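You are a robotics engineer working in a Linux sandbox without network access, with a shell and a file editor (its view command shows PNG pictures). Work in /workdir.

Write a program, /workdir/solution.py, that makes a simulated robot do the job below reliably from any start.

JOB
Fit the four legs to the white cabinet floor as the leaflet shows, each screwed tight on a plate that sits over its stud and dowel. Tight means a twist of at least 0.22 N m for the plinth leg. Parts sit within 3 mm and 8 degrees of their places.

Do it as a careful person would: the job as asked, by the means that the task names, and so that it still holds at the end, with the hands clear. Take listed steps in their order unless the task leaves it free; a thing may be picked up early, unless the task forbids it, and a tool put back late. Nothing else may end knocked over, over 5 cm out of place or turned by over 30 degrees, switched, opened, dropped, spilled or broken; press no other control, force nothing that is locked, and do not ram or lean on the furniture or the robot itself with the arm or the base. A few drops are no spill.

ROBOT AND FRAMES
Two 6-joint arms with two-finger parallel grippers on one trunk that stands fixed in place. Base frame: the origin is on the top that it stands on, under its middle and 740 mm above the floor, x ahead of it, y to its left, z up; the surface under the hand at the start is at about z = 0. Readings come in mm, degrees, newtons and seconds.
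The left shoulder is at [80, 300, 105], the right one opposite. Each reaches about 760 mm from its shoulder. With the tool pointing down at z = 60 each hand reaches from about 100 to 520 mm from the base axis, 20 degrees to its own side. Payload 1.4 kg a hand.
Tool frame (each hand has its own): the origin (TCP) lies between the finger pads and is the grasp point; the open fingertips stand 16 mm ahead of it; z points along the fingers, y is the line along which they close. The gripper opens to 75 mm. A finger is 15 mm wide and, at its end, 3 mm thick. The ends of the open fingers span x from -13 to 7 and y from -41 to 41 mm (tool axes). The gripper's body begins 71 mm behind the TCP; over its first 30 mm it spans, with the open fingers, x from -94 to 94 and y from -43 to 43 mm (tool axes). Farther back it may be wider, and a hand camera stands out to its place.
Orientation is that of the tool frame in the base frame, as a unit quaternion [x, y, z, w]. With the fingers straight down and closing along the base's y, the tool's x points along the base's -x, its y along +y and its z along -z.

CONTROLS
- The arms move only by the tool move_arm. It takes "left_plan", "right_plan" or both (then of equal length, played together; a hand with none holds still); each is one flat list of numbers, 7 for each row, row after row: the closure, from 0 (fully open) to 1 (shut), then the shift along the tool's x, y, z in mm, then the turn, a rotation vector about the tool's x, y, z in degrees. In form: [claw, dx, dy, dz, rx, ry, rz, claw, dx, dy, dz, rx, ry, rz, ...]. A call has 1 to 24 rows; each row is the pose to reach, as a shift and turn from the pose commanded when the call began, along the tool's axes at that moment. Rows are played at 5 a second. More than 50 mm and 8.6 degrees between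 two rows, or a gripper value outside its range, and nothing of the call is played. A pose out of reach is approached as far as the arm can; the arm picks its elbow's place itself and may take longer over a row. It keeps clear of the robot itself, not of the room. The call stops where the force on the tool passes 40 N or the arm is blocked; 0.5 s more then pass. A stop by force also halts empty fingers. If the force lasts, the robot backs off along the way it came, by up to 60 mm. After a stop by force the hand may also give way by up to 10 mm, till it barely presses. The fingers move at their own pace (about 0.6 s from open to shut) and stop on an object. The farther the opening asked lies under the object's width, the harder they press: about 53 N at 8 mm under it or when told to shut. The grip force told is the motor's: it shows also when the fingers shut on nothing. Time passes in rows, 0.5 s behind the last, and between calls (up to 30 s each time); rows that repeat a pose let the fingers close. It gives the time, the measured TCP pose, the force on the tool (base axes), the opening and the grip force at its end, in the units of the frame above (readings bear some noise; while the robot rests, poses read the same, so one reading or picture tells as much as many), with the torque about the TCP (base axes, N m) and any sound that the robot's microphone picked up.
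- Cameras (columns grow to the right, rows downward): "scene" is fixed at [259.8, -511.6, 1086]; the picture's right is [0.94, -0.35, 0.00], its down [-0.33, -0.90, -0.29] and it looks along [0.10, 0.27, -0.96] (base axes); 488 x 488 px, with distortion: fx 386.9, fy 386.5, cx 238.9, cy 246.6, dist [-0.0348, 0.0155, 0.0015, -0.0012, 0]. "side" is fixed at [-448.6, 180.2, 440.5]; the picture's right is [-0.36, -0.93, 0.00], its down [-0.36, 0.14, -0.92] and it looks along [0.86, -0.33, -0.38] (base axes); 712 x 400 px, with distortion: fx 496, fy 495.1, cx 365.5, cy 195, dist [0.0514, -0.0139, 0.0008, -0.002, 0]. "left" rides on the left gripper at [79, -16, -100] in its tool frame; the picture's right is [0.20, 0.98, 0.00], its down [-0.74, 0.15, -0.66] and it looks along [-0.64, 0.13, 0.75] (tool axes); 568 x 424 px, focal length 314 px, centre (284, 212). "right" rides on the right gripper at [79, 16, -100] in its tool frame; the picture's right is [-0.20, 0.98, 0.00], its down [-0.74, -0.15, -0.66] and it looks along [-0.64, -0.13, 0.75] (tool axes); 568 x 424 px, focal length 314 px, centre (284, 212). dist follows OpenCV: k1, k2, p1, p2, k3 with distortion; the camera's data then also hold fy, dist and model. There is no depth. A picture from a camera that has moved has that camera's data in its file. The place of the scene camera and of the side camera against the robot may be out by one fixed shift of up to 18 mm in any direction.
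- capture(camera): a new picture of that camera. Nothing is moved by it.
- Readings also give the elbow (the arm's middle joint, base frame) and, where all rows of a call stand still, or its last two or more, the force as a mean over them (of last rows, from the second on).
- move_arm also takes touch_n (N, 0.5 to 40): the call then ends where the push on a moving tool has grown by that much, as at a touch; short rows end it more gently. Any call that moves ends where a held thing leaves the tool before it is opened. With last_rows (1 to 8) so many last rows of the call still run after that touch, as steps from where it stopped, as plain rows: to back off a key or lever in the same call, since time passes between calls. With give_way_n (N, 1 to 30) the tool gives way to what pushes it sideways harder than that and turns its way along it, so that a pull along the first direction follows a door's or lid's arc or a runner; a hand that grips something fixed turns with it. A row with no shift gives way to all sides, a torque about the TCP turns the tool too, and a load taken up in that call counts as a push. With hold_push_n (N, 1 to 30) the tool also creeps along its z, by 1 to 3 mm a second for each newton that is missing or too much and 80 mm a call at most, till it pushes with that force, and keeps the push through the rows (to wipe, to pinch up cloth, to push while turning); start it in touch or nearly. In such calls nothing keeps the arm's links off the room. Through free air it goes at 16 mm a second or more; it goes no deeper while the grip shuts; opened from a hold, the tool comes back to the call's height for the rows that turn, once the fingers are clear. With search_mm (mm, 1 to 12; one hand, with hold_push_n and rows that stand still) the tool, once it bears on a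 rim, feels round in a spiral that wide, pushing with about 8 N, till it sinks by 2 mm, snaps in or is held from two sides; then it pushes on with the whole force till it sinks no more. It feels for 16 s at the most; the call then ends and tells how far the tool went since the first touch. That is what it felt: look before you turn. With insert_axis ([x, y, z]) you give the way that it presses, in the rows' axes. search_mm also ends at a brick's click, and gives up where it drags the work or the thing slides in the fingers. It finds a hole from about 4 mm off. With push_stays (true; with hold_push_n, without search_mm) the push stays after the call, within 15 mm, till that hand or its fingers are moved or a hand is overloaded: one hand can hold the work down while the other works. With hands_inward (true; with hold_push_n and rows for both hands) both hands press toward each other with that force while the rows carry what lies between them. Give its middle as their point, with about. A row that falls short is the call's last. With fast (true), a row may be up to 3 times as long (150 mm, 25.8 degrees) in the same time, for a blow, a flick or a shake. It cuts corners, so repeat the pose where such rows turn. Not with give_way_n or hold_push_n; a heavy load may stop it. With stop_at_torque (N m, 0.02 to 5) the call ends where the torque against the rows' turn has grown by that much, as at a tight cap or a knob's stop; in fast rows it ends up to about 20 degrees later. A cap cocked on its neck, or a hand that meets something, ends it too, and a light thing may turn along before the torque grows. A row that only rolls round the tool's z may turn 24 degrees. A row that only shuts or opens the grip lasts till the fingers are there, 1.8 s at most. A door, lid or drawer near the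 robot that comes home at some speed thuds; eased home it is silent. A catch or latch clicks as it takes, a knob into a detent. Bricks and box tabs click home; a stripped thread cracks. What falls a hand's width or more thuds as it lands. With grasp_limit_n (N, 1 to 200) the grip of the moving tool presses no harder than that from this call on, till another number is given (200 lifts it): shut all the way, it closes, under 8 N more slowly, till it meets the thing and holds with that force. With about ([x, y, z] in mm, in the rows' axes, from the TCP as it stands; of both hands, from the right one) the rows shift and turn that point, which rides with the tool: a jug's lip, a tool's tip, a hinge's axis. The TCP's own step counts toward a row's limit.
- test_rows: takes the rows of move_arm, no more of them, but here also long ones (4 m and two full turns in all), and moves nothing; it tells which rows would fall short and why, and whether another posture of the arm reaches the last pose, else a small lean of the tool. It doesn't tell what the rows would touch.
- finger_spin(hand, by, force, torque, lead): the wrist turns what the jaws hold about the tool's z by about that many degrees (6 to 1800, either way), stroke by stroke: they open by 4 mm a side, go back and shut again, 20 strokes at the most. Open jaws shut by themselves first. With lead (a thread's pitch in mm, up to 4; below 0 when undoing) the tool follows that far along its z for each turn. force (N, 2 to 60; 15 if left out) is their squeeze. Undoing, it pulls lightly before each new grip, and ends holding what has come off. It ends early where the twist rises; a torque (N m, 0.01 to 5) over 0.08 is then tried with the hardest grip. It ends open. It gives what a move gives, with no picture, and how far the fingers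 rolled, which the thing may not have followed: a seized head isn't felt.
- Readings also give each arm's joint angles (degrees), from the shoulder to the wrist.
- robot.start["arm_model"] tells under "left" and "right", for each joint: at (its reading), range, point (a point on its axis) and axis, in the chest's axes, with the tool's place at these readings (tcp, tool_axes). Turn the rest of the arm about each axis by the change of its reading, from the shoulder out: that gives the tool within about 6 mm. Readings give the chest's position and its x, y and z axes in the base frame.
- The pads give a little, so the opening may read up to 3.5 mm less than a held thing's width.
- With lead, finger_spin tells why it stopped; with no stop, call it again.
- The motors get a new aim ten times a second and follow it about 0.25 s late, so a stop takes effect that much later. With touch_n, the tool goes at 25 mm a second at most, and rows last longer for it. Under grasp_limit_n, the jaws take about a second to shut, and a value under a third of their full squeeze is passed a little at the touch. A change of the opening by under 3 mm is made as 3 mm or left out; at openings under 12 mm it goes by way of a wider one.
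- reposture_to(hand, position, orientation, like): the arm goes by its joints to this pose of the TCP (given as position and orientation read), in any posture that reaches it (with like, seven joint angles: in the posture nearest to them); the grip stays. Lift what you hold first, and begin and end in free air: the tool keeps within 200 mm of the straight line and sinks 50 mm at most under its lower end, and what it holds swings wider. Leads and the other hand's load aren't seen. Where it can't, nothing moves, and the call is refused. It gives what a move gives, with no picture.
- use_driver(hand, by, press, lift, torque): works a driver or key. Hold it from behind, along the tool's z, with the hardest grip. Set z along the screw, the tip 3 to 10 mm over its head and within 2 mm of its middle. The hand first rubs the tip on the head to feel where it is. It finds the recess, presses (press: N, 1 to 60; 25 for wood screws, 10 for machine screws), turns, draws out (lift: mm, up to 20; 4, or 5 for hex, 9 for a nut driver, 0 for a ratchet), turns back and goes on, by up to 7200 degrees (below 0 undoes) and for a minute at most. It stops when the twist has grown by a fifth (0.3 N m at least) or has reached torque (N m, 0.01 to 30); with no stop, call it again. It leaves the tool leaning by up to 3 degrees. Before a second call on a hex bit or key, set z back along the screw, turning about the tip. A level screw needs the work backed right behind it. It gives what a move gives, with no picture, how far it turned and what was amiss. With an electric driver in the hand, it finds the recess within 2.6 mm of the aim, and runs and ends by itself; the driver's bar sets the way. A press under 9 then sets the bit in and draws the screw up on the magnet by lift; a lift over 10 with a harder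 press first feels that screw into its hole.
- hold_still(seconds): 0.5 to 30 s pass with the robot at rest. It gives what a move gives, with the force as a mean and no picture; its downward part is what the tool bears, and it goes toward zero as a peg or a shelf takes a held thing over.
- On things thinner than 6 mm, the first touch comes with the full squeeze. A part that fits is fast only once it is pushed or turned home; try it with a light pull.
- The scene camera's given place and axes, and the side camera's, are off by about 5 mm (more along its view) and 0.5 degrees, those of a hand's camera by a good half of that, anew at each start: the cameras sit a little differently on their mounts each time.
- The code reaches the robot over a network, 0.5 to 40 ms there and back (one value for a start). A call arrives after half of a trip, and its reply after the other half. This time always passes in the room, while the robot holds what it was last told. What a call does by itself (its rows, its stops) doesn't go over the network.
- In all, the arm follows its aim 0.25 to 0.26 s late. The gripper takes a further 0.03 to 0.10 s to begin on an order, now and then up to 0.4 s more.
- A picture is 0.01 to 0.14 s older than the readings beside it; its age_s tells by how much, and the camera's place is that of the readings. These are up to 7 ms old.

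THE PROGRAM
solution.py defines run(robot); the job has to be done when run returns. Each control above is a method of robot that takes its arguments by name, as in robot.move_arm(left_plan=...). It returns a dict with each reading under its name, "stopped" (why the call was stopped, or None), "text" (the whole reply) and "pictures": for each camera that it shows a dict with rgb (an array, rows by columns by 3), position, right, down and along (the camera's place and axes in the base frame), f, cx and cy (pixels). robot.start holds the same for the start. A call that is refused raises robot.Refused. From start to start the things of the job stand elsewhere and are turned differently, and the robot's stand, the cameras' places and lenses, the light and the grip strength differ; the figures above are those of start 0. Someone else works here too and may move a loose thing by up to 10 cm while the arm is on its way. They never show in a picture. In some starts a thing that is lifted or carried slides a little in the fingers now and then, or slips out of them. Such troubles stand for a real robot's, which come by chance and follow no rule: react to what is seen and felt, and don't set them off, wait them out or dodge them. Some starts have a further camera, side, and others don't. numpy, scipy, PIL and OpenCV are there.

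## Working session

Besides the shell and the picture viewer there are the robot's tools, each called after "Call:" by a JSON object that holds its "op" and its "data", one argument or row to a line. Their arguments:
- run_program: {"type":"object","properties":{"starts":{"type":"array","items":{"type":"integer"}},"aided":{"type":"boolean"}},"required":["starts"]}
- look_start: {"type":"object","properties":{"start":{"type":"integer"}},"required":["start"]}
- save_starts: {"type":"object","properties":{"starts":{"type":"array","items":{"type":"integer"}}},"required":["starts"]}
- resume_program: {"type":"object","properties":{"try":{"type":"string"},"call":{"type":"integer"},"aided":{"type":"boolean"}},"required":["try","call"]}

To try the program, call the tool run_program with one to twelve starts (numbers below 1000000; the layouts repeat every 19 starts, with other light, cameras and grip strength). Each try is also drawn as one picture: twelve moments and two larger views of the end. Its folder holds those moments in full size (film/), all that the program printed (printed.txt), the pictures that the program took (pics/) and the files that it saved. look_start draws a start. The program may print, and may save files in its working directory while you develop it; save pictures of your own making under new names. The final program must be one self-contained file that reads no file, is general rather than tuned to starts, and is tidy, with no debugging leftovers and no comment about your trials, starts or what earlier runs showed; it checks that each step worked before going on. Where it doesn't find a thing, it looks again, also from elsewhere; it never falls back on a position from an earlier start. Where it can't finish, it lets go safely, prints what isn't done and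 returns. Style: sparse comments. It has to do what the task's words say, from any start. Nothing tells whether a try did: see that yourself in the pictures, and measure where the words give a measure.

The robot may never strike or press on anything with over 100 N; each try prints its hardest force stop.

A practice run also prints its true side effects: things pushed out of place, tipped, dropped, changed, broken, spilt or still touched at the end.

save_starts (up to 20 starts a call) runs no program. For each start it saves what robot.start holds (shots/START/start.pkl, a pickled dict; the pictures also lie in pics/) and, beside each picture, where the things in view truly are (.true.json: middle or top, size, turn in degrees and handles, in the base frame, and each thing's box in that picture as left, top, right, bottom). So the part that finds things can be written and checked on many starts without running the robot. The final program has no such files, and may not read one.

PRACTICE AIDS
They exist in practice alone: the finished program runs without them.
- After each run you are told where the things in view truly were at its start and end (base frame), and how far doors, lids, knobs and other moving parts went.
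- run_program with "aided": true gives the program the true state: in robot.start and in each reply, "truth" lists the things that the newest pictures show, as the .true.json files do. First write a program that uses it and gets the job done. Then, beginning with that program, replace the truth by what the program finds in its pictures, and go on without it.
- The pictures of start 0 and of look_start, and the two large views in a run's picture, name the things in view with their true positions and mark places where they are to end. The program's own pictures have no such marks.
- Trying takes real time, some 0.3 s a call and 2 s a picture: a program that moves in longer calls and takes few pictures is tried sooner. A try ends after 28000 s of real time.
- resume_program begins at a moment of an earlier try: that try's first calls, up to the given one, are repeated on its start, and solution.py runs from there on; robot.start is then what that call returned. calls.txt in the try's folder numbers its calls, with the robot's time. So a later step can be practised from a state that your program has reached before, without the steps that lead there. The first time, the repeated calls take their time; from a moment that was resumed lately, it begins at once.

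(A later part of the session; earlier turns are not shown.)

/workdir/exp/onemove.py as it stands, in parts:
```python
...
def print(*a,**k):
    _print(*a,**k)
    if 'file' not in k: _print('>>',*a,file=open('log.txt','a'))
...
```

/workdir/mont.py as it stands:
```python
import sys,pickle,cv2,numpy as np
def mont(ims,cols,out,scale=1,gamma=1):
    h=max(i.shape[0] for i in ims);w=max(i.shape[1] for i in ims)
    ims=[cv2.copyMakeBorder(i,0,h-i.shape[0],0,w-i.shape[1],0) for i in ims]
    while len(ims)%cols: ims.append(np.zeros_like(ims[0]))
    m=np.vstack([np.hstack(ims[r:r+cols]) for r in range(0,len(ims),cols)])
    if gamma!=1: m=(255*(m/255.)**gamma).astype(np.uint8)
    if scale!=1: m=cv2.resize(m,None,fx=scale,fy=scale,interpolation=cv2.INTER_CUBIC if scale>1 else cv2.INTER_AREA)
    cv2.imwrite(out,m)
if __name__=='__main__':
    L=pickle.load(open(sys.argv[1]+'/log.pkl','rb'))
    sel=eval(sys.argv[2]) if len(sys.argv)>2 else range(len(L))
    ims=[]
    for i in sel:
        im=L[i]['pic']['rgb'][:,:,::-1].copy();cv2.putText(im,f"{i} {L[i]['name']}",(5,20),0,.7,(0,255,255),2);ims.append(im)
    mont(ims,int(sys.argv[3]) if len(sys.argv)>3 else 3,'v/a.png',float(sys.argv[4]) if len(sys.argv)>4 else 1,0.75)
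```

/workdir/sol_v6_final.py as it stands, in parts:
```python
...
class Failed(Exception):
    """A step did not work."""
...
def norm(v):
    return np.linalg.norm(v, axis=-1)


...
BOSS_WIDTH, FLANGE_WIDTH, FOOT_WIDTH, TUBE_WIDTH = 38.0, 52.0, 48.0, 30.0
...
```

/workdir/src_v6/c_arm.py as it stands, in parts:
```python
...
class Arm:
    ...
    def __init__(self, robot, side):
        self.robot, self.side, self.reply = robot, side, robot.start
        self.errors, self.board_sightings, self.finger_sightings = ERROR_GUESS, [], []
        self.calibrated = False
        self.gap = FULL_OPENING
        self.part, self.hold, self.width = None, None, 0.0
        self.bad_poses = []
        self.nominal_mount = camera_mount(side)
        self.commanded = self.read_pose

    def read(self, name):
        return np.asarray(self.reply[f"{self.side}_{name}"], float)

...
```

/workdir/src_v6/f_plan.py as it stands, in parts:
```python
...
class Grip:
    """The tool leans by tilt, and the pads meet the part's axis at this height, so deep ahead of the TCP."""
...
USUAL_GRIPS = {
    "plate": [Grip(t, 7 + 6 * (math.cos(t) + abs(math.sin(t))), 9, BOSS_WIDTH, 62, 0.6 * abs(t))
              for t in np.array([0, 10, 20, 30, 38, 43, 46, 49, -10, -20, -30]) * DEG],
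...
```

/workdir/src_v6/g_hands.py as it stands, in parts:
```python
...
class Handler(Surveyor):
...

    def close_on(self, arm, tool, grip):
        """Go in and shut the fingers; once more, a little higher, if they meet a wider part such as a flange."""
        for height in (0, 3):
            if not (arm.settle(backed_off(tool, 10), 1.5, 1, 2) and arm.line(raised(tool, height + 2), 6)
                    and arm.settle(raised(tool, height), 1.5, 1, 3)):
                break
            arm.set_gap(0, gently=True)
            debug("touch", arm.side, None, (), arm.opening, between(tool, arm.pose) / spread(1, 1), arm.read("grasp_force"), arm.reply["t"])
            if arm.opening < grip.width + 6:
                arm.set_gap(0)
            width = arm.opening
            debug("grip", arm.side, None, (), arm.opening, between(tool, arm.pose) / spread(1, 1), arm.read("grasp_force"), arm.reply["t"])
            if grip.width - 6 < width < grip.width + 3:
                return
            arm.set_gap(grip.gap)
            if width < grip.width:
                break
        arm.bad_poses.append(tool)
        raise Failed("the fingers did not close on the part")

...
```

Call:
{"op": "run_program", "data": {
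  "starts": [319,305,309,312,317]
}}

```text
start 319: the program ran to its end; ended at 419 s after 377 calls; force stops 0; side effects: none; picture: runs/047_start319/film.png
truly, at the start (base frame, mm): leg plate middle [159.0, -140.0, 9.0], turned 174.0 degrees; leg plate middle [256.0, 70.0, 9.0], turned -85.0 degrees; leg plate middle [344.0, -430.0, 9.0], turned -38.0 degrees; leg plate middle [715.0, -301.0, 9.0], turned -141.0 degrees; plinth leg middle [349.0, 3.0, 20.0], turned 72.0 degrees; plinth leg middle [124.0, 75.0, 20.0], turned 39.0 degrees; plinth leg middle [627.0, -641.0, 20.0], turned -111.0 degrees; plinth leg middle [764.0, -494.0, 20.0], turned 53.0 degrees; pine offcut middle [255.0, 410.0, 10.0], turned -76.0 degrees; leaflet middle [570.0, -6.0, 133.0], turned -41.0 degrees; leg stand middle [146.0, -4.0, 13.0], turned -46.0 degrees
truly, at the end (base frame, mm): leg plate middle [372.0, -121.0, 27.0], turned 136.0 degrees; leg plate middle [270.0, -223.0, 27.0], turned 136.0 degrees; leg plate middle [441.0, -395.0, 27.0], turned -45.0 degrees; leg plate middle [544.0, -292.0, 27.0], turned -45.0 degrees; plinth leg middle [349.0, 3.0, 20.0], turned 72.0 degrees; plinth leg middle [124.0, 75.0, 20.0], turned 39.0 degrees; plinth leg middle [627.0, -641.0, 20.0], turned -111.0 degrees; plinth leg middle [764.0, -494.0, 20.0], turned 53.0 degrees; sanding block middle [-35.0, 700.0, 14.0], turned -28.0 degrees; pine offcut middle [255.0, 410.0, 10.0], turned -76.0 degrees
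CLOSE left tilt 30 h 0 width 38.6 off(base) [-0.4 -0.6  0.4] tool z 25.3 plate z 2.8 mount 
HOLD [-2.4 -0.3  0.3] [-0.7  0.5 -0.7]
CLOSE left tilt 43 h 0 width 35.9 off(base) [-0.5  0.4 -0.3] tool z 21.6 plate z 0.2 mount 
HOLD [ 1.3 -1.4 -0.2] [-0.6 -0.1 -1.8]
CLOSE right tilt 0 h 0 width 37.2 off(base) [ 0.1 -0.5 -0.8] tool z 22.2 plate z 0.2 mount 
HOLD [-0.2  0.9 -0.3] [ 0.6 -0.2 -0.8]
CLOSE right tilt 49 h 0 width 37.0 off(base) [ 0.1 -0.3  1.4] tool z 21.3 plate z 0.7 mount 
HOLD [ 0.2  0.2 -0.2] [-0.7 -0.1 -0.9]
Not done: 4 leg(s) not fitted.

start 305: the program ran to its end; ended at 563 s after 473 calls; force stops 0; side effects: none; picture: runs/047_start305/film.png
truly, at the start (base frame, mm): leg plate middle [113.0, 146.0, 9.0], turned -141.0 degrees; leg plate middle [163.0, 552.0, 9.0], turned -148.0 degrees; leg plate middle [453.0, -330.0, 9.0], turned 28.0 degrees; leg plate middle [76.0, -96.0, 9.0], turned 90.0 degrees; plinth leg middle [364.0, 535.0, 20.0], turned 98.0 degrees; plinth leg middle [227.0, 272.0, 20.0], turned 58.0 degrees; plinth leg middle [391.0, -235.0, 20.0], turned -123.0 degrees; plinth leg middle [144.0, -134.0, 20.0], turned 28.0 degrees; leg stand middle [328.0, 415.0, 13.0], turned -67.0 degrees; leg stand middle [244.0, -198.0, 13.0], turned -67.0 degrees; leaflet middle [557.0, 116.0, 133.0], turned -84.0 degrees; brad box middle [670.0, -480.0, 18.0], turned -73.0 degrees
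truly, at the end (base frame, mm): leg plate middle [377.0, 201.0, 27.0], turned 90.0 degrees; leg plate middle [378.0, -42.0, 27.0], turned -90.0 degrees; leg plate middle [233.0, -42.0, 27.0], turned -89.0 degrees; leg plate middle [233.0, 202.0, 27.0], turned 89.0 degrees; plinth leg middle [364.0, 535.0, 20.0], turned 98.0 degrees; plinth leg middle [227.0, 272.0, 20.0], turned 58.0 degrees; plinth leg middle [391.0, -235.0, 20.0], turned -123.0 degrees; plinth leg middle [144.0, -134.0, 20.0], turned 28.0 degrees; leg stand middle [328.0, 415.0, 13.0], turned -67.0 degrees
CLOSE left tilt 0 h 0 width 37.0 off(base) [-0.7  1.  -0.2] tool z 23.0 plate z 1.0 mount 
HOLD [-0.6  0.2  0.2] [0.2 0.1 0.4]
CLOSE left tilt 10 h 0 width 37.0 off(base) [-0.8  0.8 -0.7] tool z 28.0 plate z 5.3 mount 
HOLD [-0.5  0.2 -0.3] [ 0.8 -1.5  1.1]
CLOSE right tilt 0 h 0 width 38.4 off(base) [ 0.4 -0.2  0. ] tool z 16.8 plate z -5.2 mount 
HOLD [-0.2 -0.   0.1] [ 0.4 -1.2 -0.5]
CLOSE left tilt -10 h 0 width 37.0 off(base) [-0.3 -0.1 -0.4] tool z 25.7 plate z 2.7 mount 
HOLD [-0.9 -0.1 -0.4] [-0.6  0.6 -0.6]
Not done: 4 leg(s) not fitted.

start 309: the program ran to its end; ended at 780 s after 611 calls; force stops 0; side effects: none; picture: runs/047_start309/film.png
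truly, at the start (base frame, mm): leg plate middle [446.0, 205.0, 9.0], turned -139.0 degrees; leg plate middle [140.0, 39.0, 9.0], turned -114.0 degrees; leg plate middle [231.0, -248.0, 9.0], turned -103.0 degrees; leg plate middle [429.0, -238.0, 9.0], turned 70.0 degrees; plinth leg middle [431.0, 341.0, 20.0], turned 138.0 degrees; plinth leg middle [144.0, 355.0, 21.0], turned 80.0 degrees; plinth leg middle [359.0, -450.0, 20.0], turned -128.0 degrees; plinth leg middle [80.0, -50.0, 20.0], turned 5.0 degrees; leg stand middle [300.0, -335.0, 13.0], turned -90.0 degrees; leg stand middle [300.0, 395.0, 13.0], turned -90.0 degrees; leaflet middle [633.0, 127.0, 133.0], turned -83.0 degrees; brad box middle [670.0, -530.0, 18.0], turned -73.0 degrees; pine offcut middle [670.0, 610.0, 10.0], turned -121.0 degrees
truly, at the end (base frame, mm): leg plate middle [377.0, 151.0, 27.0], turned 90.0 degrees; leg plate middle [233.0, 152.0, 27.0], turned 90.0 degrees; leg plate middle [232.0, -91.0, 27.0], turned -89.0 degrees; leg plate middle [377.0, -91.0, 27.0], turned -90.0 degrees; plinth leg middle [431.0, 341.0, 20.0], turned 138.0 degrees; plinth leg middle [144.0, 355.0, 21.0], turned 80.0 degrees; plinth leg middle [359.0, -450.0, 20.0], turned -128.0 degrees; plinth leg middle [80.0, -50.0, 20.0], turned 5.0 degrees; leg stand middle [300.0, 395.0, 13.0], turned -90.0 degrees; leg stand middle [300.0, -335.0, 13.0], turned -90.0 degrees
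CLOSE right tilt 0 h 0 width 49.8 off(base) [ 0.1 -0.4 -2.1] tool z 25.1 plate z 3.1 mount 
CLOSE right tilt 0 h 3 width 37.5 off(base) [-0.4 -0.6  1.3] tool z 25.1 plate z 3.1 mount 
HOLD [ 0.9 -0.2 -0.3] [-1.6 -1.4 14.6]
Trying again: the plate slipped out of the right hand.
CLOSE left tilt 0 h 0 width 38.6 off(base) [-0.7  0.3 -1. ] tool z 18.9 plate z -3.1 mount 
HOLD [-0.  -0.9 -1. ] [-2.  -0.7 -1.2]
CLOSE right tilt 0 h 0 width 38.6 off(base) [-0.6 -0.2 -0.6] tool z 21.9 plate z -0.1 mount 
HOLD [0.7 0.1 0.2] [ 0.  -0.1 -0.1]
CLOSE right tilt 0 h 0 width 36.7 off(base) [-1.2  0.9 -0.7] tool z 18.9 plate z -3.1 mount 
HOLD [2.  0.9 0.1] [ 0.9 -0.9  3.1]
CLOSE left tilt -20 h 0 width 37.2 off(base) [-0.1  0.3  0.5] tool z 34.0 plate z 11.6 mount 
HOLD [-0.1 -0.2  0.5] [-0.2  0.6 -0.3]
Not done: 4 leg(s) not fitted.

start 312: the program ran to its end; ended at 287 s after 273 calls; force stops 0; side effects: none; picture: runs/047_start312/film.png
truly, at the start (base frame, mm): leg plate middle [69.0, 507.0, 9.0], turned 47.0 degrees; leg plate middle [457.0, 629.0, 9.0], turned 126.0 degrees; leg plate middle [237.0, 72.0, 9.0], turned 68.0 degrees; leg plate middle [376.0, 92.0, 9.0], turned 67.0 degrees; plinth leg middle [198.0, 796.0, 20.0], turned -177.0 degrees; plinth leg middle [367.0, 560.0, 20.0], turned 16.0 degrees; plinth leg middle [211.0, -162.0, 20.0], turned -46.0 degrees; plinth leg middle [493.0, -64.0, 20.0], turned -33.0 degrees; leaflet middle [585.0, 322.0, 133.0], turned -93.0 degrees; leg stand middle [363.0, -30.0, 13.0], turned -89.0 degrees; brad box middle [670.0, -230.0, 18.0], turned -73.0 degrees
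truly, at the end (base frame, mm): leg plate middle [233.0, 451.0, 27.0], turned 91.0 degrees; leg plate middle [377.0, 451.0, 27.0], turned 90.0 degrees; leg plate middle [233.0, 208.0, 27.0], turned -89.0 degrees; leg plate middle [377.0, 208.0, 27.0], turned -89.0 degrees; plinth leg middle [198.0, 796.0, 20.0], turned -177.0 degrees; plinth leg middle [367.0, 560.0, 20.0], turned 16.0 degrees; plinth leg middle [211.0, -162.0, 20.0], turned -46.0 degrees; plinth leg middle [493.0, -64.0, 20.0], turned -33.0 degrees; leg stand middle [201.0, 725.0, 13.0], turned -95.0 degrees
CLOSE left tilt 0 h 0 width 50.9 off(base) [-0.7  0.6 -2.9] tool z 21.5 plate z -0.5 mount 
CLOSE left tilt 0 h 3 width 38.4 off(base) [0.6 0.4 4.7] tool z 21.5 plate z -0.5 mount 
HOLD [ 0.1 -0.2 -0.4] [-0.2 -1.   0.3]
CLOSE left tilt 0 h 0 width 38.4 off(base) [0.  0.5 0.1] tool z 23.5 plate z 1.5 mount 
HOLD [ 0.7 -0.3 -0.2] [-0.3 -1.3  0.1]
CLOSE left tilt 0 h 0 width 37.0 off(base) [-1.   1.   0.7] tool z 25.2 plate z 3.2 mount 
HOLD [ 0.2  0.8 -0. ] [-0.9  0.1 -0.6]
CLOSE left tilt 30 h 0 width 38.4 off(base) [-0.  -0.2 -0.3] tool z 20.5 plate z -2.0 mount 
HOLD [1.3 0.4 0.1] [-0.9 -0.2  0. ]
Not done: 4 leg(s) not fitted.

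start 317: the program ran to its end; ended at 475 s after 426 calls; force stops 0; side effects: none; picture: runs/047_start317/film.png
truly, at the start (base frame, mm): leg plate middle [219.0, -74.0, 9.0], turned -167.0 degrees; leg plate middle [319.0, -26.0, 9.0], turned -51.0 degrees; leg plate middle [348.0, -476.0, 9.0], turned -5.0 degrees; leg plate middle [634.0, -379.0, 9.0], turned 56.0 degrees; plinth leg middle [86.0, -156.0, 20.0], turned 139.0 degrees; plinth leg middle [72.0, 87.0, 20.0], turned -104.0 degrees; plinth leg middle [511.0, -448.0, 21.0], turned -51.0 degrees; plinth leg middle [701.0, -398.0, 20.0], turned -84.0 degrees; pine offcut middle [255.0, 410.0, 10.0], turned -76.0 degrees; leaflet middle [550.0, 17.0, 133.0], turned -48.0 degrees; leg stand middle [145.0, -4.0, 13.0], turned -45.0 degrees
truly, at the end (base frame, mm): leg plate middle [371.0, -121.0, 27.0], turned 134.0 degrees; leg plate middle [441.0, -395.0, 27.0], turned -45.0 degrees; leg plate middle [269.0, -223.0, 27.0], turned 135.0 degrees; leg plate middle [544.0, -293.0, 27.0], turned -45.0 degrees; plinth leg middle [86.0, -156.0, 20.0], turned 139.0 degrees; plinth leg middle [72.0, 87.0, 20.0], turned -104.0 degrees; plinth leg middle [511.0, -448.0, 21.0], turned -51.0 degrees; plinth leg middle [701.0, -398.0, 20.0], turned -84.0 degrees; sanding block middle [-35.0, 700.0, 14.0], turned -28.0 degrees; pine offcut middle [255.0, 410.0, 10.0], turned -76.0 degrees
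CLOSE left tilt 30 h 0 width 37.2 off(base) [ 0.4 -0.8  0.3] tool z 25.8 plate z 3.3 mount 
HOLD [ 0.3 -0.3  0.2] [ 0.6 -0.3  0.1]
CLOSE right tilt 0 h 0 width 0.0 off(base) [ 0.2  0.  -0.9] tool z 21.5 plate z -0.5 mount 
Trying again: the fingers did not close on the part.
CLOSE right tilt 0 h 0 width 37.5 off(base) [ 0.1 -0.8  0.4] tool z 20.6 plate z -1.4 mount 
HOLD [-1.1  0.2 -0.3] [ 1.3 -0.7  3.4]
CLOSE right tilt 0 h 0 width 38.6 off(base) [0.  0.1 1.1] tool z 22.7 plate z 0.7 mount 
HOLD [ 0.9 -0.3  0.1] [ 0.  -0.4 -0.4]
CLOSE right tilt 38 h 0 width 36.7 off(base) [ 0.8 -0.8 -0.2] tool z 21.3 plate z -0.6 mount 
HOLD [ 0.4 -2.1 -0. ] [ 1.7 -0.5  1.7]
CLOSE right tilt -20 h 0 width 49.3 off(base) [-0.2  0.2 -1.6] tool z 40.0 plate z 16.5 mount 
CLOSE right tilt -20 h 3 width 37.0 off(base) [-0.6  0.2  1.3] tool z 40.0 plate z 16.5 mount 
HOLD [-0.   0.8  0.1] [ 1.6 -0.4 -0. ]
Not done: 4 leg(s) not fitted.
```

```bash
cd /workdir && cat > solution.py <<'E'
def run(robot):
    s = robot.start
    print(s["left_position"], s["left_orientation"], s["left_opening"], s["left_ft_force"])
    robot.capture(camera="left")
    for claw in (0.4, 0.47, 0.53, 0.6, 0.7):
        r = robot.move_arm(left_plan=[claw,0,0,0,0,0,0], grasp_limit_n=15)
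        print(claw, r["left_opening"], r["left_grasp_force"], r["left_position"], r["left_ft_force"])
E
```

```text
(no output)
```

Call:
{"op": "resume_program", "data": {
  "try": "045_start319",
  "call": 109
}}

```text
start 319: the program ran to its end; ended at 160 s after 6 calls; force stops 0; side effects: leg plate is still touched; picture: runs/048_start319/film.png
truly, at the start (base frame, mm): leg plate middle [159.0, -140.0, 9.0], turned 174.0 degrees; leg plate middle [256.0, 70.0, 9.0], turned -85.0 degrees; leg plate middle [344.0, -430.0, 9.0], turned -38.0 degrees; leg plate middle [715.0, -301.0, 9.0], turned -141.0 degrees; plinth leg middle [349.0, 3.0, 20.0], turned 72.0 degrees; plinth leg middle [124.0, 75.0, 20.0], turned 39.0 degrees; plinth leg middle [627.0, -641.0, 20.0], turned -111.0 degrees; plinth leg middle [764.0, -494.0, 20.0], turned 53.0 degrees; pine offcut middle [255.0, 410.0, 10.0], turned -76.0 degrees; leaflet middle [570.0, -6.0, 133.0], turned -41.0 degrees; leg stand middle [146.0, -4.0, 13.0], turned -46.0 degrees
truly, at the end (base frame, mm): leg plate middle [164.0, -118.0, 9.0], turned 167.0 degrees; leg plate middle [256.0, 70.0, 9.0], turned -85.0 degrees; leg plate middle [344.0, -430.0, 9.0], turned -38.0 degrees; leg plate middle [715.0, -301.0, 9.0], turned -141.0 degrees; plinth leg middle [349.0, 3.0, 20.0], turned 72.0 degrees; plinth leg middle [124.0, 75.0, 20.0], turned 39.0 degrees; plinth leg middle [627.0, -641.0, 20.0], turned -111.0 degrees; plinth leg middle [764.0, -494.0, 20.0], turned 53.0 degrees; leg stand middle [146.0, -4.0, 13.0], turned -46.0 degrees; leaflet middle [570.0, -6.0, 133.0], turned -41.0 degrees
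[190.1, -138.5, 25.2] [0.401, 0.857, -0.14, 0.291] 61.5 [-1.3, 0.4, 1.1]
0.4 43.7 0.2 [189.2, -139.0, 23.9] [-0.4, 7.6, -0.8]
0.47 40.5 0.0 [189.6, -138.7, 24.4] [1.0, -1.5, -0.5]
0.53 34.6 0.0 [190.7, -138.6, 23.9] [-0.3, -0.6, -0.2]
0.6 31.5 0.0 [190.5, -138.7, 23.9] [-0.1, 0.1, -0.4]
0.7 22.7 0.1 [190.4, -138.5, 23.6] [-0.2, -0.8, 0.1]
```

```bash
cd /workdir && cp sol_v6_final.py solution.py && python3 - <<'E'
import cv2,glob,sys
sys.path.insert(0,'/workdir')
from mont import mont
fs=sorted(glob.glob('runs/048_start319/pics/*left.png'))+['runs/046_start319/pics/136_left.png','runs/045_start319/pics/167_left.png','runs/045_start319/pics/337_left.png']
print(fs)
mont([cv2.imread(f)[:300,100:480] for f in fs],2,'v/a.png',1.7,0.7)
E
```

```text
['runs/048_start319/pics/135_left.png', 'runs/046_start319/pics/136_left.png', 'runs/045_start319/pics/167_left.png', 'runs/045_start319/pics/337_left.png']
```

View /workdir/v/a.png

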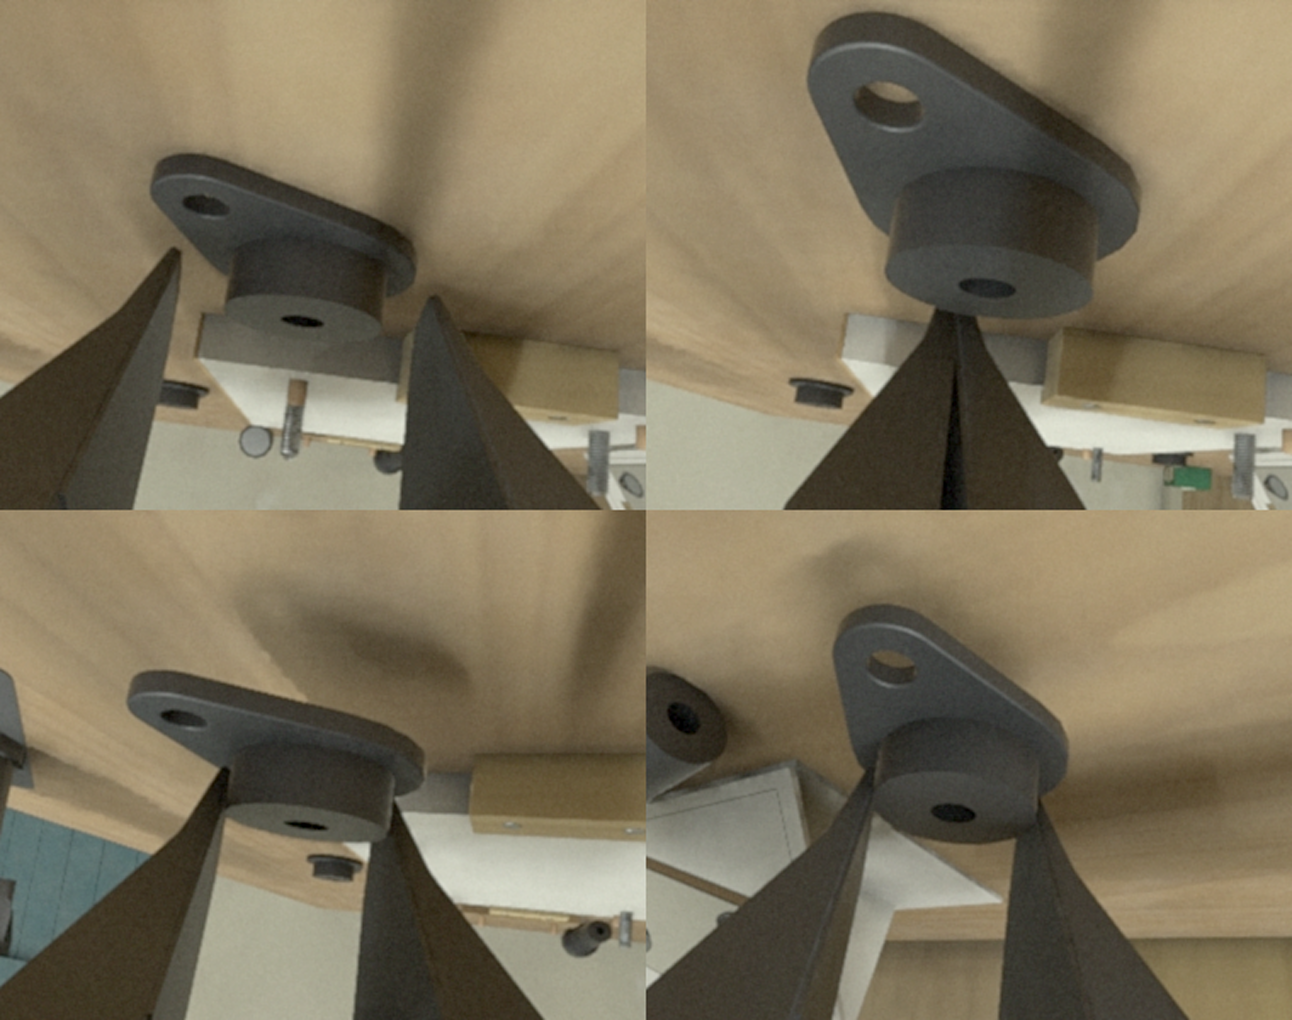

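```bash
cd /workdir && grep -n "def plate_solids\|def part_solids\|PLATE_HEIGHT" sol_v6_final.py | head; sed -n 160,200p sol_v6_final.py; cat > solution.py <<'E'
import numpy as np
from scipy.spatial.transform import Rotation
def run(robot):
    s = robot.start
    p0 = np.array(s["left_position"]); R = Rotation.from_quat(s["left_orientation"]).as_matrix()
    claw = 1 - 62 / 75.6
    r = robot.move_arm(left_plan=[claw, *(R.T @ [0, 0, 7.0]), 0, 0, 0])
    for _ in range(3):
        d = p0 + [0, 0, 2.2] - np.array(r["left_position"])
        if np.linalg.norm(d) < 0.8: break
        r = robot.move_arm(left_plan=[claw, *(R.T @ d), 0, 0, 0])
    print("before", np.array(r["left_position"]) - p0)
    r = robot.move_arm(left_plan=[1,0,0,0,0,0,0], grasp_limit_n=15)
    print("gentle", r["left_opening"], r["left_grasp_force"], np.array(r["left_position"]) - p0)
    r = robot.move_arm(left_plan=[1,0,0,0,0,0,0], grasp_limit_n=200)
    print("full", r["left_opening"], r["left_grasp_force"])
E
```

```text
134:    hole, way = ring(5.35, PLATE_HEIGHT * above, n=24), ring(1, 0, n=24)
137:    at_boss = small + (eye - small) * ((PLATE_HEIGHT - small[:, 2]) / (eye[2] - small[:, 2]))[:, None]
161:BOARD_TOP, STUD_HEIGHT, PLATE_HEIGHT, TAIL = 18.0, 30.0, 18.0, 34.0
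920:    return [upright_cylinder(part.pose, 19, 0, PLATE_HEIGHT), block(part.pose @ shift(8, 0, 2), (14, 0, 2), 24)]
1412:        return seats, [raised(room.board @ SEATS[i], PLATE_HEIGHT if kind == "leg" else 0) for i in seats]
1808:        arm, top = move.arm, STUD_HEIGHT - PLATE_HEIGHT
KINDS = ("plate", "leg")
BOARD_TOP, STUD_HEIGHT, PLATE_HEIGHT, TAIL = 18.0, 30.0, 18.0, 34.0
LEG_LENGTH, FOOT_AT = 85.0, 77.0
BOSS_WIDTH, FLANGE_WIDTH, FOOT_WIDTH, TUBE_WIDTH = 38.0, 52.0, 48.0, 30.0
# The board's x points to the leaflet. A seat is the pose of a fitted plate, its tail over the dowel.
SEATS = [frame(spin(2, b * math.pi / 2), (72 * a, 112 * b, 0)) for a in (1, -1) for b in (1, -1)]
STUDS = [apply(S, turned([(4.95, 0), (4.95, 28.3), (3.3, STUD_HEIGHT)], n=16)) for S in SEATS]
DOWELS = [apply(S, turned([(3.9, 0), (3.9, 8.6), (2.9, 9.7)], TAIL, n=16)) for S in SEATS]
PLATE = Shape([np.r_[turned([(25.95, 0), (25.95, 3.8)]), turned([(11.05, 0), (11.05, 3.8)], TAIL)],
               turned([(19, 4), (19, 17.7)])], plate_rims)
LEG = Shape([turned([(15, 0), (15, 46)]), turned([(15.5, 46), (15.5, 62), (15, 66)]),
             turned([(15, 66), (23.7, 71), (23.7, 83.3), (22.2, LEG_LENGTH)])], trust=(1, 0.4, 1))
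LEAFLET_SIZE, LEAFLET_LEAN = (420.0, 305.0), 30 * DEG


def board_shape(bare=(), plated=()):
    """The board with the studs of the bare seats and the plates of the others."""
    solids = [DOWELS[i] for i in bare] + [apply(SEATS[i], PLATE.solids[0]) for i in plated]
    return Shape(solids + [STUDS[i] for i in bare], board_rims, 2, (1,) * len(solids) + (0.3,) * len(bare), 0)


def standing(xy, yaw, z=0.0):
    return frame(spin(2, yaw), (xy[0], xy[1], z))


def leg_lying(xy, yaw, z=0.0):
    """The leg's origin is at its threaded end and its z runs to the foot; xy is under its middle."""
    R = spin(2, yaw) @ spin(1, 82.5 * DEG)
    return frame(R, np.array([xy[0], xy[1], z + 20.3]) - R[:, 2] * LEG_LENGTH / 2)


def leg_on_foot(xy, yaw, z=0.0):
    return standing(xy, yaw, z + LEG_LENGTH) @ frame(spin(1, math.pi))


# While plates or legs are being fitted: how the loose parts can lie, and in how many turns each is tried.
RESTS = {"plate": [("plate", standing, 24), ("leg", leg_lying, 24)],
         "leg": [("leg", leg_lying, 24), ("leg", standing, 1), ("leg", leg_on_foot, 1)]}


# ---------------------------------------------------------------- the arm's geometry
```

Call:
{"op": "resume_program", "data": {
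  "try": "045_start319",
  "call": 109
}}

```text
start 319: the program ran to its end; ended at 160 s after 6 calls; force stops 0; side effects: leg plate is still touched; picture: runs/049_start319/film.png
truly, at the start (base frame, mm): leg plate middle [159.0, -140.0, 9.0], turned 174.0 degrees; leg plate middle [256.0, 70.0, 9.0], turned -85.0 degrees; leg plate middle [344.0, -430.0, 9.0], turned -38.0 degrees; leg plate middle [715.0, -301.0, 9.0], turned -141.0 degrees; plinth leg middle [349.0, 3.0, 20.0], turned 72.0 degrees; plinth leg middle [124.0, 75.0, 20.0], turned 39.0 degrees; plinth leg middle [627.0, -641.0, 20.0], turned -111.0 degrees; plinth leg middle [764.0, -494.0, 20.0], turned 53.0 degrees; pine offcut middle [255.0, 410.0, 10.0], turned -76.0 degrees; leaflet middle [570.0, -6.0, 133.0], turned -41.0 degrees; leg stand middle [146.0, -4.0, 13.0], turned -46.0 degrees
truly, at the end (base frame, mm): leg plate middle [178.0, -140.0, 9.0], turned 170.0 degrees; leg plate middle [256.0, 70.0, 9.0], turned -85.0 degrees; leg plate middle [344.0, -430.0, 9.0], turned -38.0 degrees; leg plate middle [715.0, -301.0, 9.0], turned -141.0 degrees; plinth leg middle [349.0, 3.0, 20.0], turned 72.0 degrees; plinth leg middle [124.0, 75.0, 20.0], turned 39.0 degrees; plinth leg middle [627.0, -641.0, 20.0], turned -111.0 degrees; plinth leg middle [764.0, -494.0, 20.0], turned 53.0 degrees; leg stand middle [146.0, -4.0, 13.0], turned -46.0 degrees; leaflet middle [570.0, -6.0, 133.0], turned -41.0 degrees
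before [-0.1  0.6  1.2]
gentle 38.6 15.8 [-1.1  0.2  1.2]
full 38.4 58.9
```

Call:
{"op": "resume_program", "data": {
  "try": "045_start319",
  "call": 238
}}

```text
start 319: the program ran to its end; ended at 309 s after 6 calls; force stops 0; side effects: none; picture: runs/050_start319/film.png
truly, at the start (base frame, mm): leg plate middle [159.0, -140.0, 9.0], turned 174.0 degrees; leg plate middle [256.0, 70.0, 9.0], turned -85.0 degrees; leg plate middle [344.0, -430.0, 9.0], turned -38.0 degrees; leg plate middle [715.0, -301.0, 9.0], turned -141.0 degrees; plinth leg middle [349.0, 3.0, 20.0], turned 72.0 degrees; plinth leg middle [124.0, 75.0, 20.0], turned 39.0 degrees; plinth leg middle [627.0, -641.0, 20.0], turned -111.0 degrees; plinth leg middle [764.0, -494.0, 20.0], turned 53.0 degrees; pine offcut middle [255.0, 410.0, 10.0], turned -76.0 degrees; leaflet middle [570.0, -6.0, 133.0], turned -41.0 degrees; leg stand middle [146.0, -4.0, 13.0], turned -46.0 degrees
truly, at the end (base frame, mm): leg plate middle [270.0, -223.0, 27.0], turned 135.0 degrees; leg plate middle [282.0, 99.0, 9.0], turned -150.0 degrees; leg plate middle [344.0, -430.0, 9.0], turned -38.0 degrees; leg plate middle [715.0, -301.0, 9.0], turned -141.0 degrees; plinth leg middle [349.0, 3.0, 20.0], turned 72.0 degrees; plinth leg middle [124.0, 75.0, 20.0], turned 39.0 degrees; plinth leg middle [627.0, -641.0, 20.0], turned -111.0 degrees; plinth leg middle [764.0, -494.0, 20.0], turned 53.0 degrees; leg stand middle [146.0, -4.0, 13.0], turned -46.0 degrees; pine offcut middle [255.0, 410.0, 10.0], turned -76.0 degrees; leaflet middle [570.0, -6.0, 133.0], turned -41.0 degrees
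before [-0.7  0.5  0.2]
gentle 0.0 18.1 [-0.5  1.5  0.8]
full 0.0 18.2
```

Call:
{"op": "resume_program", "data": {
  "try": "045_start319",
  "call": 265
}}

```text
start 319: the program ran to its end; ended at 341 s after 6 calls; force stops 0; side effects: leg plate is still touched; picture: runs/051_start319/film.png
truly, at the start (base frame, mm): leg plate middle [159.0, -140.0, 9.0], turned 174.0 degrees; leg plate middle [256.0, 70.0, 9.0], turned -85.0 degrees; leg plate middle [344.0, -430.0, 9.0], turned -38.0 degrees; leg plate middle [715.0, -301.0, 9.0], turned -141.0 degrees; plinth leg middle [349.0, 3.0, 20.0], turned 72.0 degrees; plinth leg middle [124.0, 75.0, 20.0], turned 39.0 degrees; plinth leg middle [627.0, -641.0, 20.0], turned -111.0 degrees; plinth leg middle [764.0, -494.0, 20.0], turned 53.0 degrees; pine offcut middle [255.0, 410.0, 10.0], turned -76.0 degrees; leaflet middle [570.0, -6.0, 133.0], turned -41.0 degrees; leg stand middle [146.0, -4.0, 13.0], turned -46.0 degrees
truly, at the end (base frame, mm): leg plate middle [270.0, -223.0, 27.0], turned 135.0 degrees; leg plate middle [291.0, 103.0, 9.0], turned -107.0 degrees; leg plate middle [344.0, -430.0, 9.0], turned -38.0 degrees; leg plate middle [715.0, -301.0, 9.0], turned -141.0 degrees; plinth leg middle [349.0, 3.0, 20.0], turned 72.0 degrees; plinth leg middle [124.0, 75.0, 20.0], turned 39.0 degrees; plinth leg middle [627.0, -641.0, 20.0], turned -111.0 degrees; plinth leg middle [764.0, -494.0, 20.0], turned 53.0 degrees; leg stand middle [146.0, -4.0, 13.0], turned -46.0 degrees; pine offcut middle [255.0, 410.0, 10.0], turned -76.0 degrees; leaflet middle [570.0, -6.0, 133.0], turned -41.0 degrees
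before [-0.8 -0.3  1.7]
gentle 38.9 10.6 [-1.3 -0.4  0.4]
full 38.6 57.2
```

```bash
cd /workdir && diff -rq src src_v6; python3 - <<'E'
def sub(path, old, new):
    s=open(path).read(); assert s.count(old)==1,(path,old,s.count(old)); open(path,'w').write(s.replace(old,new))
sub('src/f_plan.py','Grip(t, 7 + 6 * (math.cos(t)','Grip(t, 8 + 6 * (math.cos(t)')
sub('src/c_arm.py','        self.bad_poses = []\n','        self.bad_poses, self.plates_missed = [], 0\n')
s=open('src/g_hands.py').read()
i=s.index('    def close_on'); print(s[i:i+1200])
E
```

```text
    def close_on(self, arm, tool, grip):
        """Go in and shut the fingers; once more, a little higher, if they meet a wider part such as a flange."""
        for height in (0, 3):
            if not (arm.settle(backed_off(tool, 10), 1.5, 1, 2) and arm.line(raised(tool, height + 2), 6)
                    and arm.settle(raised(tool, height), 1.5, 1, 3)):
                break
            arm.set_gap(0, gently=True)
            debug("touch", arm.side, None, (), arm.opening, between(tool, arm.pose) / spread(1, 1), arm.read("grasp_force"), arm.reply["t"])
            if arm.opening < grip.width + 6:
                arm.set_gap(0)
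            width = arm.opening
            debug("grip", arm.side, None, (), arm.opening, between(tool, arm.pose) / spread(1, 1), arm.read("grasp_force"), arm.reply["t"])
            if grip.width - 6 < width < grip.width + 3:
                return
            arm.set_gap(grip.gap)
            if width < grip.width:
                break
        arm.bad_poses.append(tool)
        raise Failed("the fingers did not close on the part")

    def measure_hold(self, arm):
        """See how the part now sits in the fingers. Gives the view, with the part cove
```

```bash
cd /workdir && python3 - <<'E'
def sub(path, old, new):
    s=open(path).read(); assert s.count(old)==1,(path,old,s.count(old)); open(path,'w').write(s.replace(old,new))
sub('src/g_hands.py','''if they meet a wider part such as a flange."""
        for height in (0, 3):
''','''if they meet a wider part such as a flange.
        A fingertip on a flange can also wedge the plate out, so a hand that missed one changes its height."""
        on_boss = grip.width == BOSS_WIDTH
        first = 2 * (arm.plates_missed % 2) if on_boss else 0
        for height in (first, first + 3):
''')
sub('src/g_hands.py','''        arm.bad_poses.append(tool)
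        raise Failed("the fingers did not close on the part")''','''        arm.bad_poses.append(tool)
        arm.plates_missed += on_boss
        raise Failed("the fingers did not close on the part")''')
E
python3 final.py; diff sol_v6_final.py solution.py; md5sum solution.py; cp solution.py sol_v7_final.py; cp -r src src_v7
```

```text
1979 lines 0 0 0 1
713c713
<         self.bad_poses = []
---
>         self.bad_poses, self.plates_missed = [], 0
1294c1294
<     "plate": [Grip(t, 7 + 6 * (math.cos(t) + abs(math.sin(t))), 9, BOSS_WIDTH, 62, 0.6 * abs(t))
---
>     "plate": [Grip(t, 8 + 6 * (math.cos(t) + abs(math.sin(t))), 9, BOSS_WIDTH, 62, 0.6 * abs(t))
1638,1639c1638,1642
<         """Go in and shut the fingers; once more, a little higher, if they meet a wider part such as a flange."""
<         for height in (0, 3):
---
>         """Go in and shut the fingers; once more, a little higher, if they meet a wider part such as a flange.
>         A fingertip on a flange can also wedge the plate out, so a hand that missed one changes its height."""
>         on_boss = grip.width == BOSS_WIDTH
>         first = 2 * (arm.plates_missed % 2) if on_boss else 0
>         for height in (first, first + 3):
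1652a1656
>         arm.plates_missed += on_boss
695a4b9f02a7cc4e081a63221a41b30f  solution.py
```

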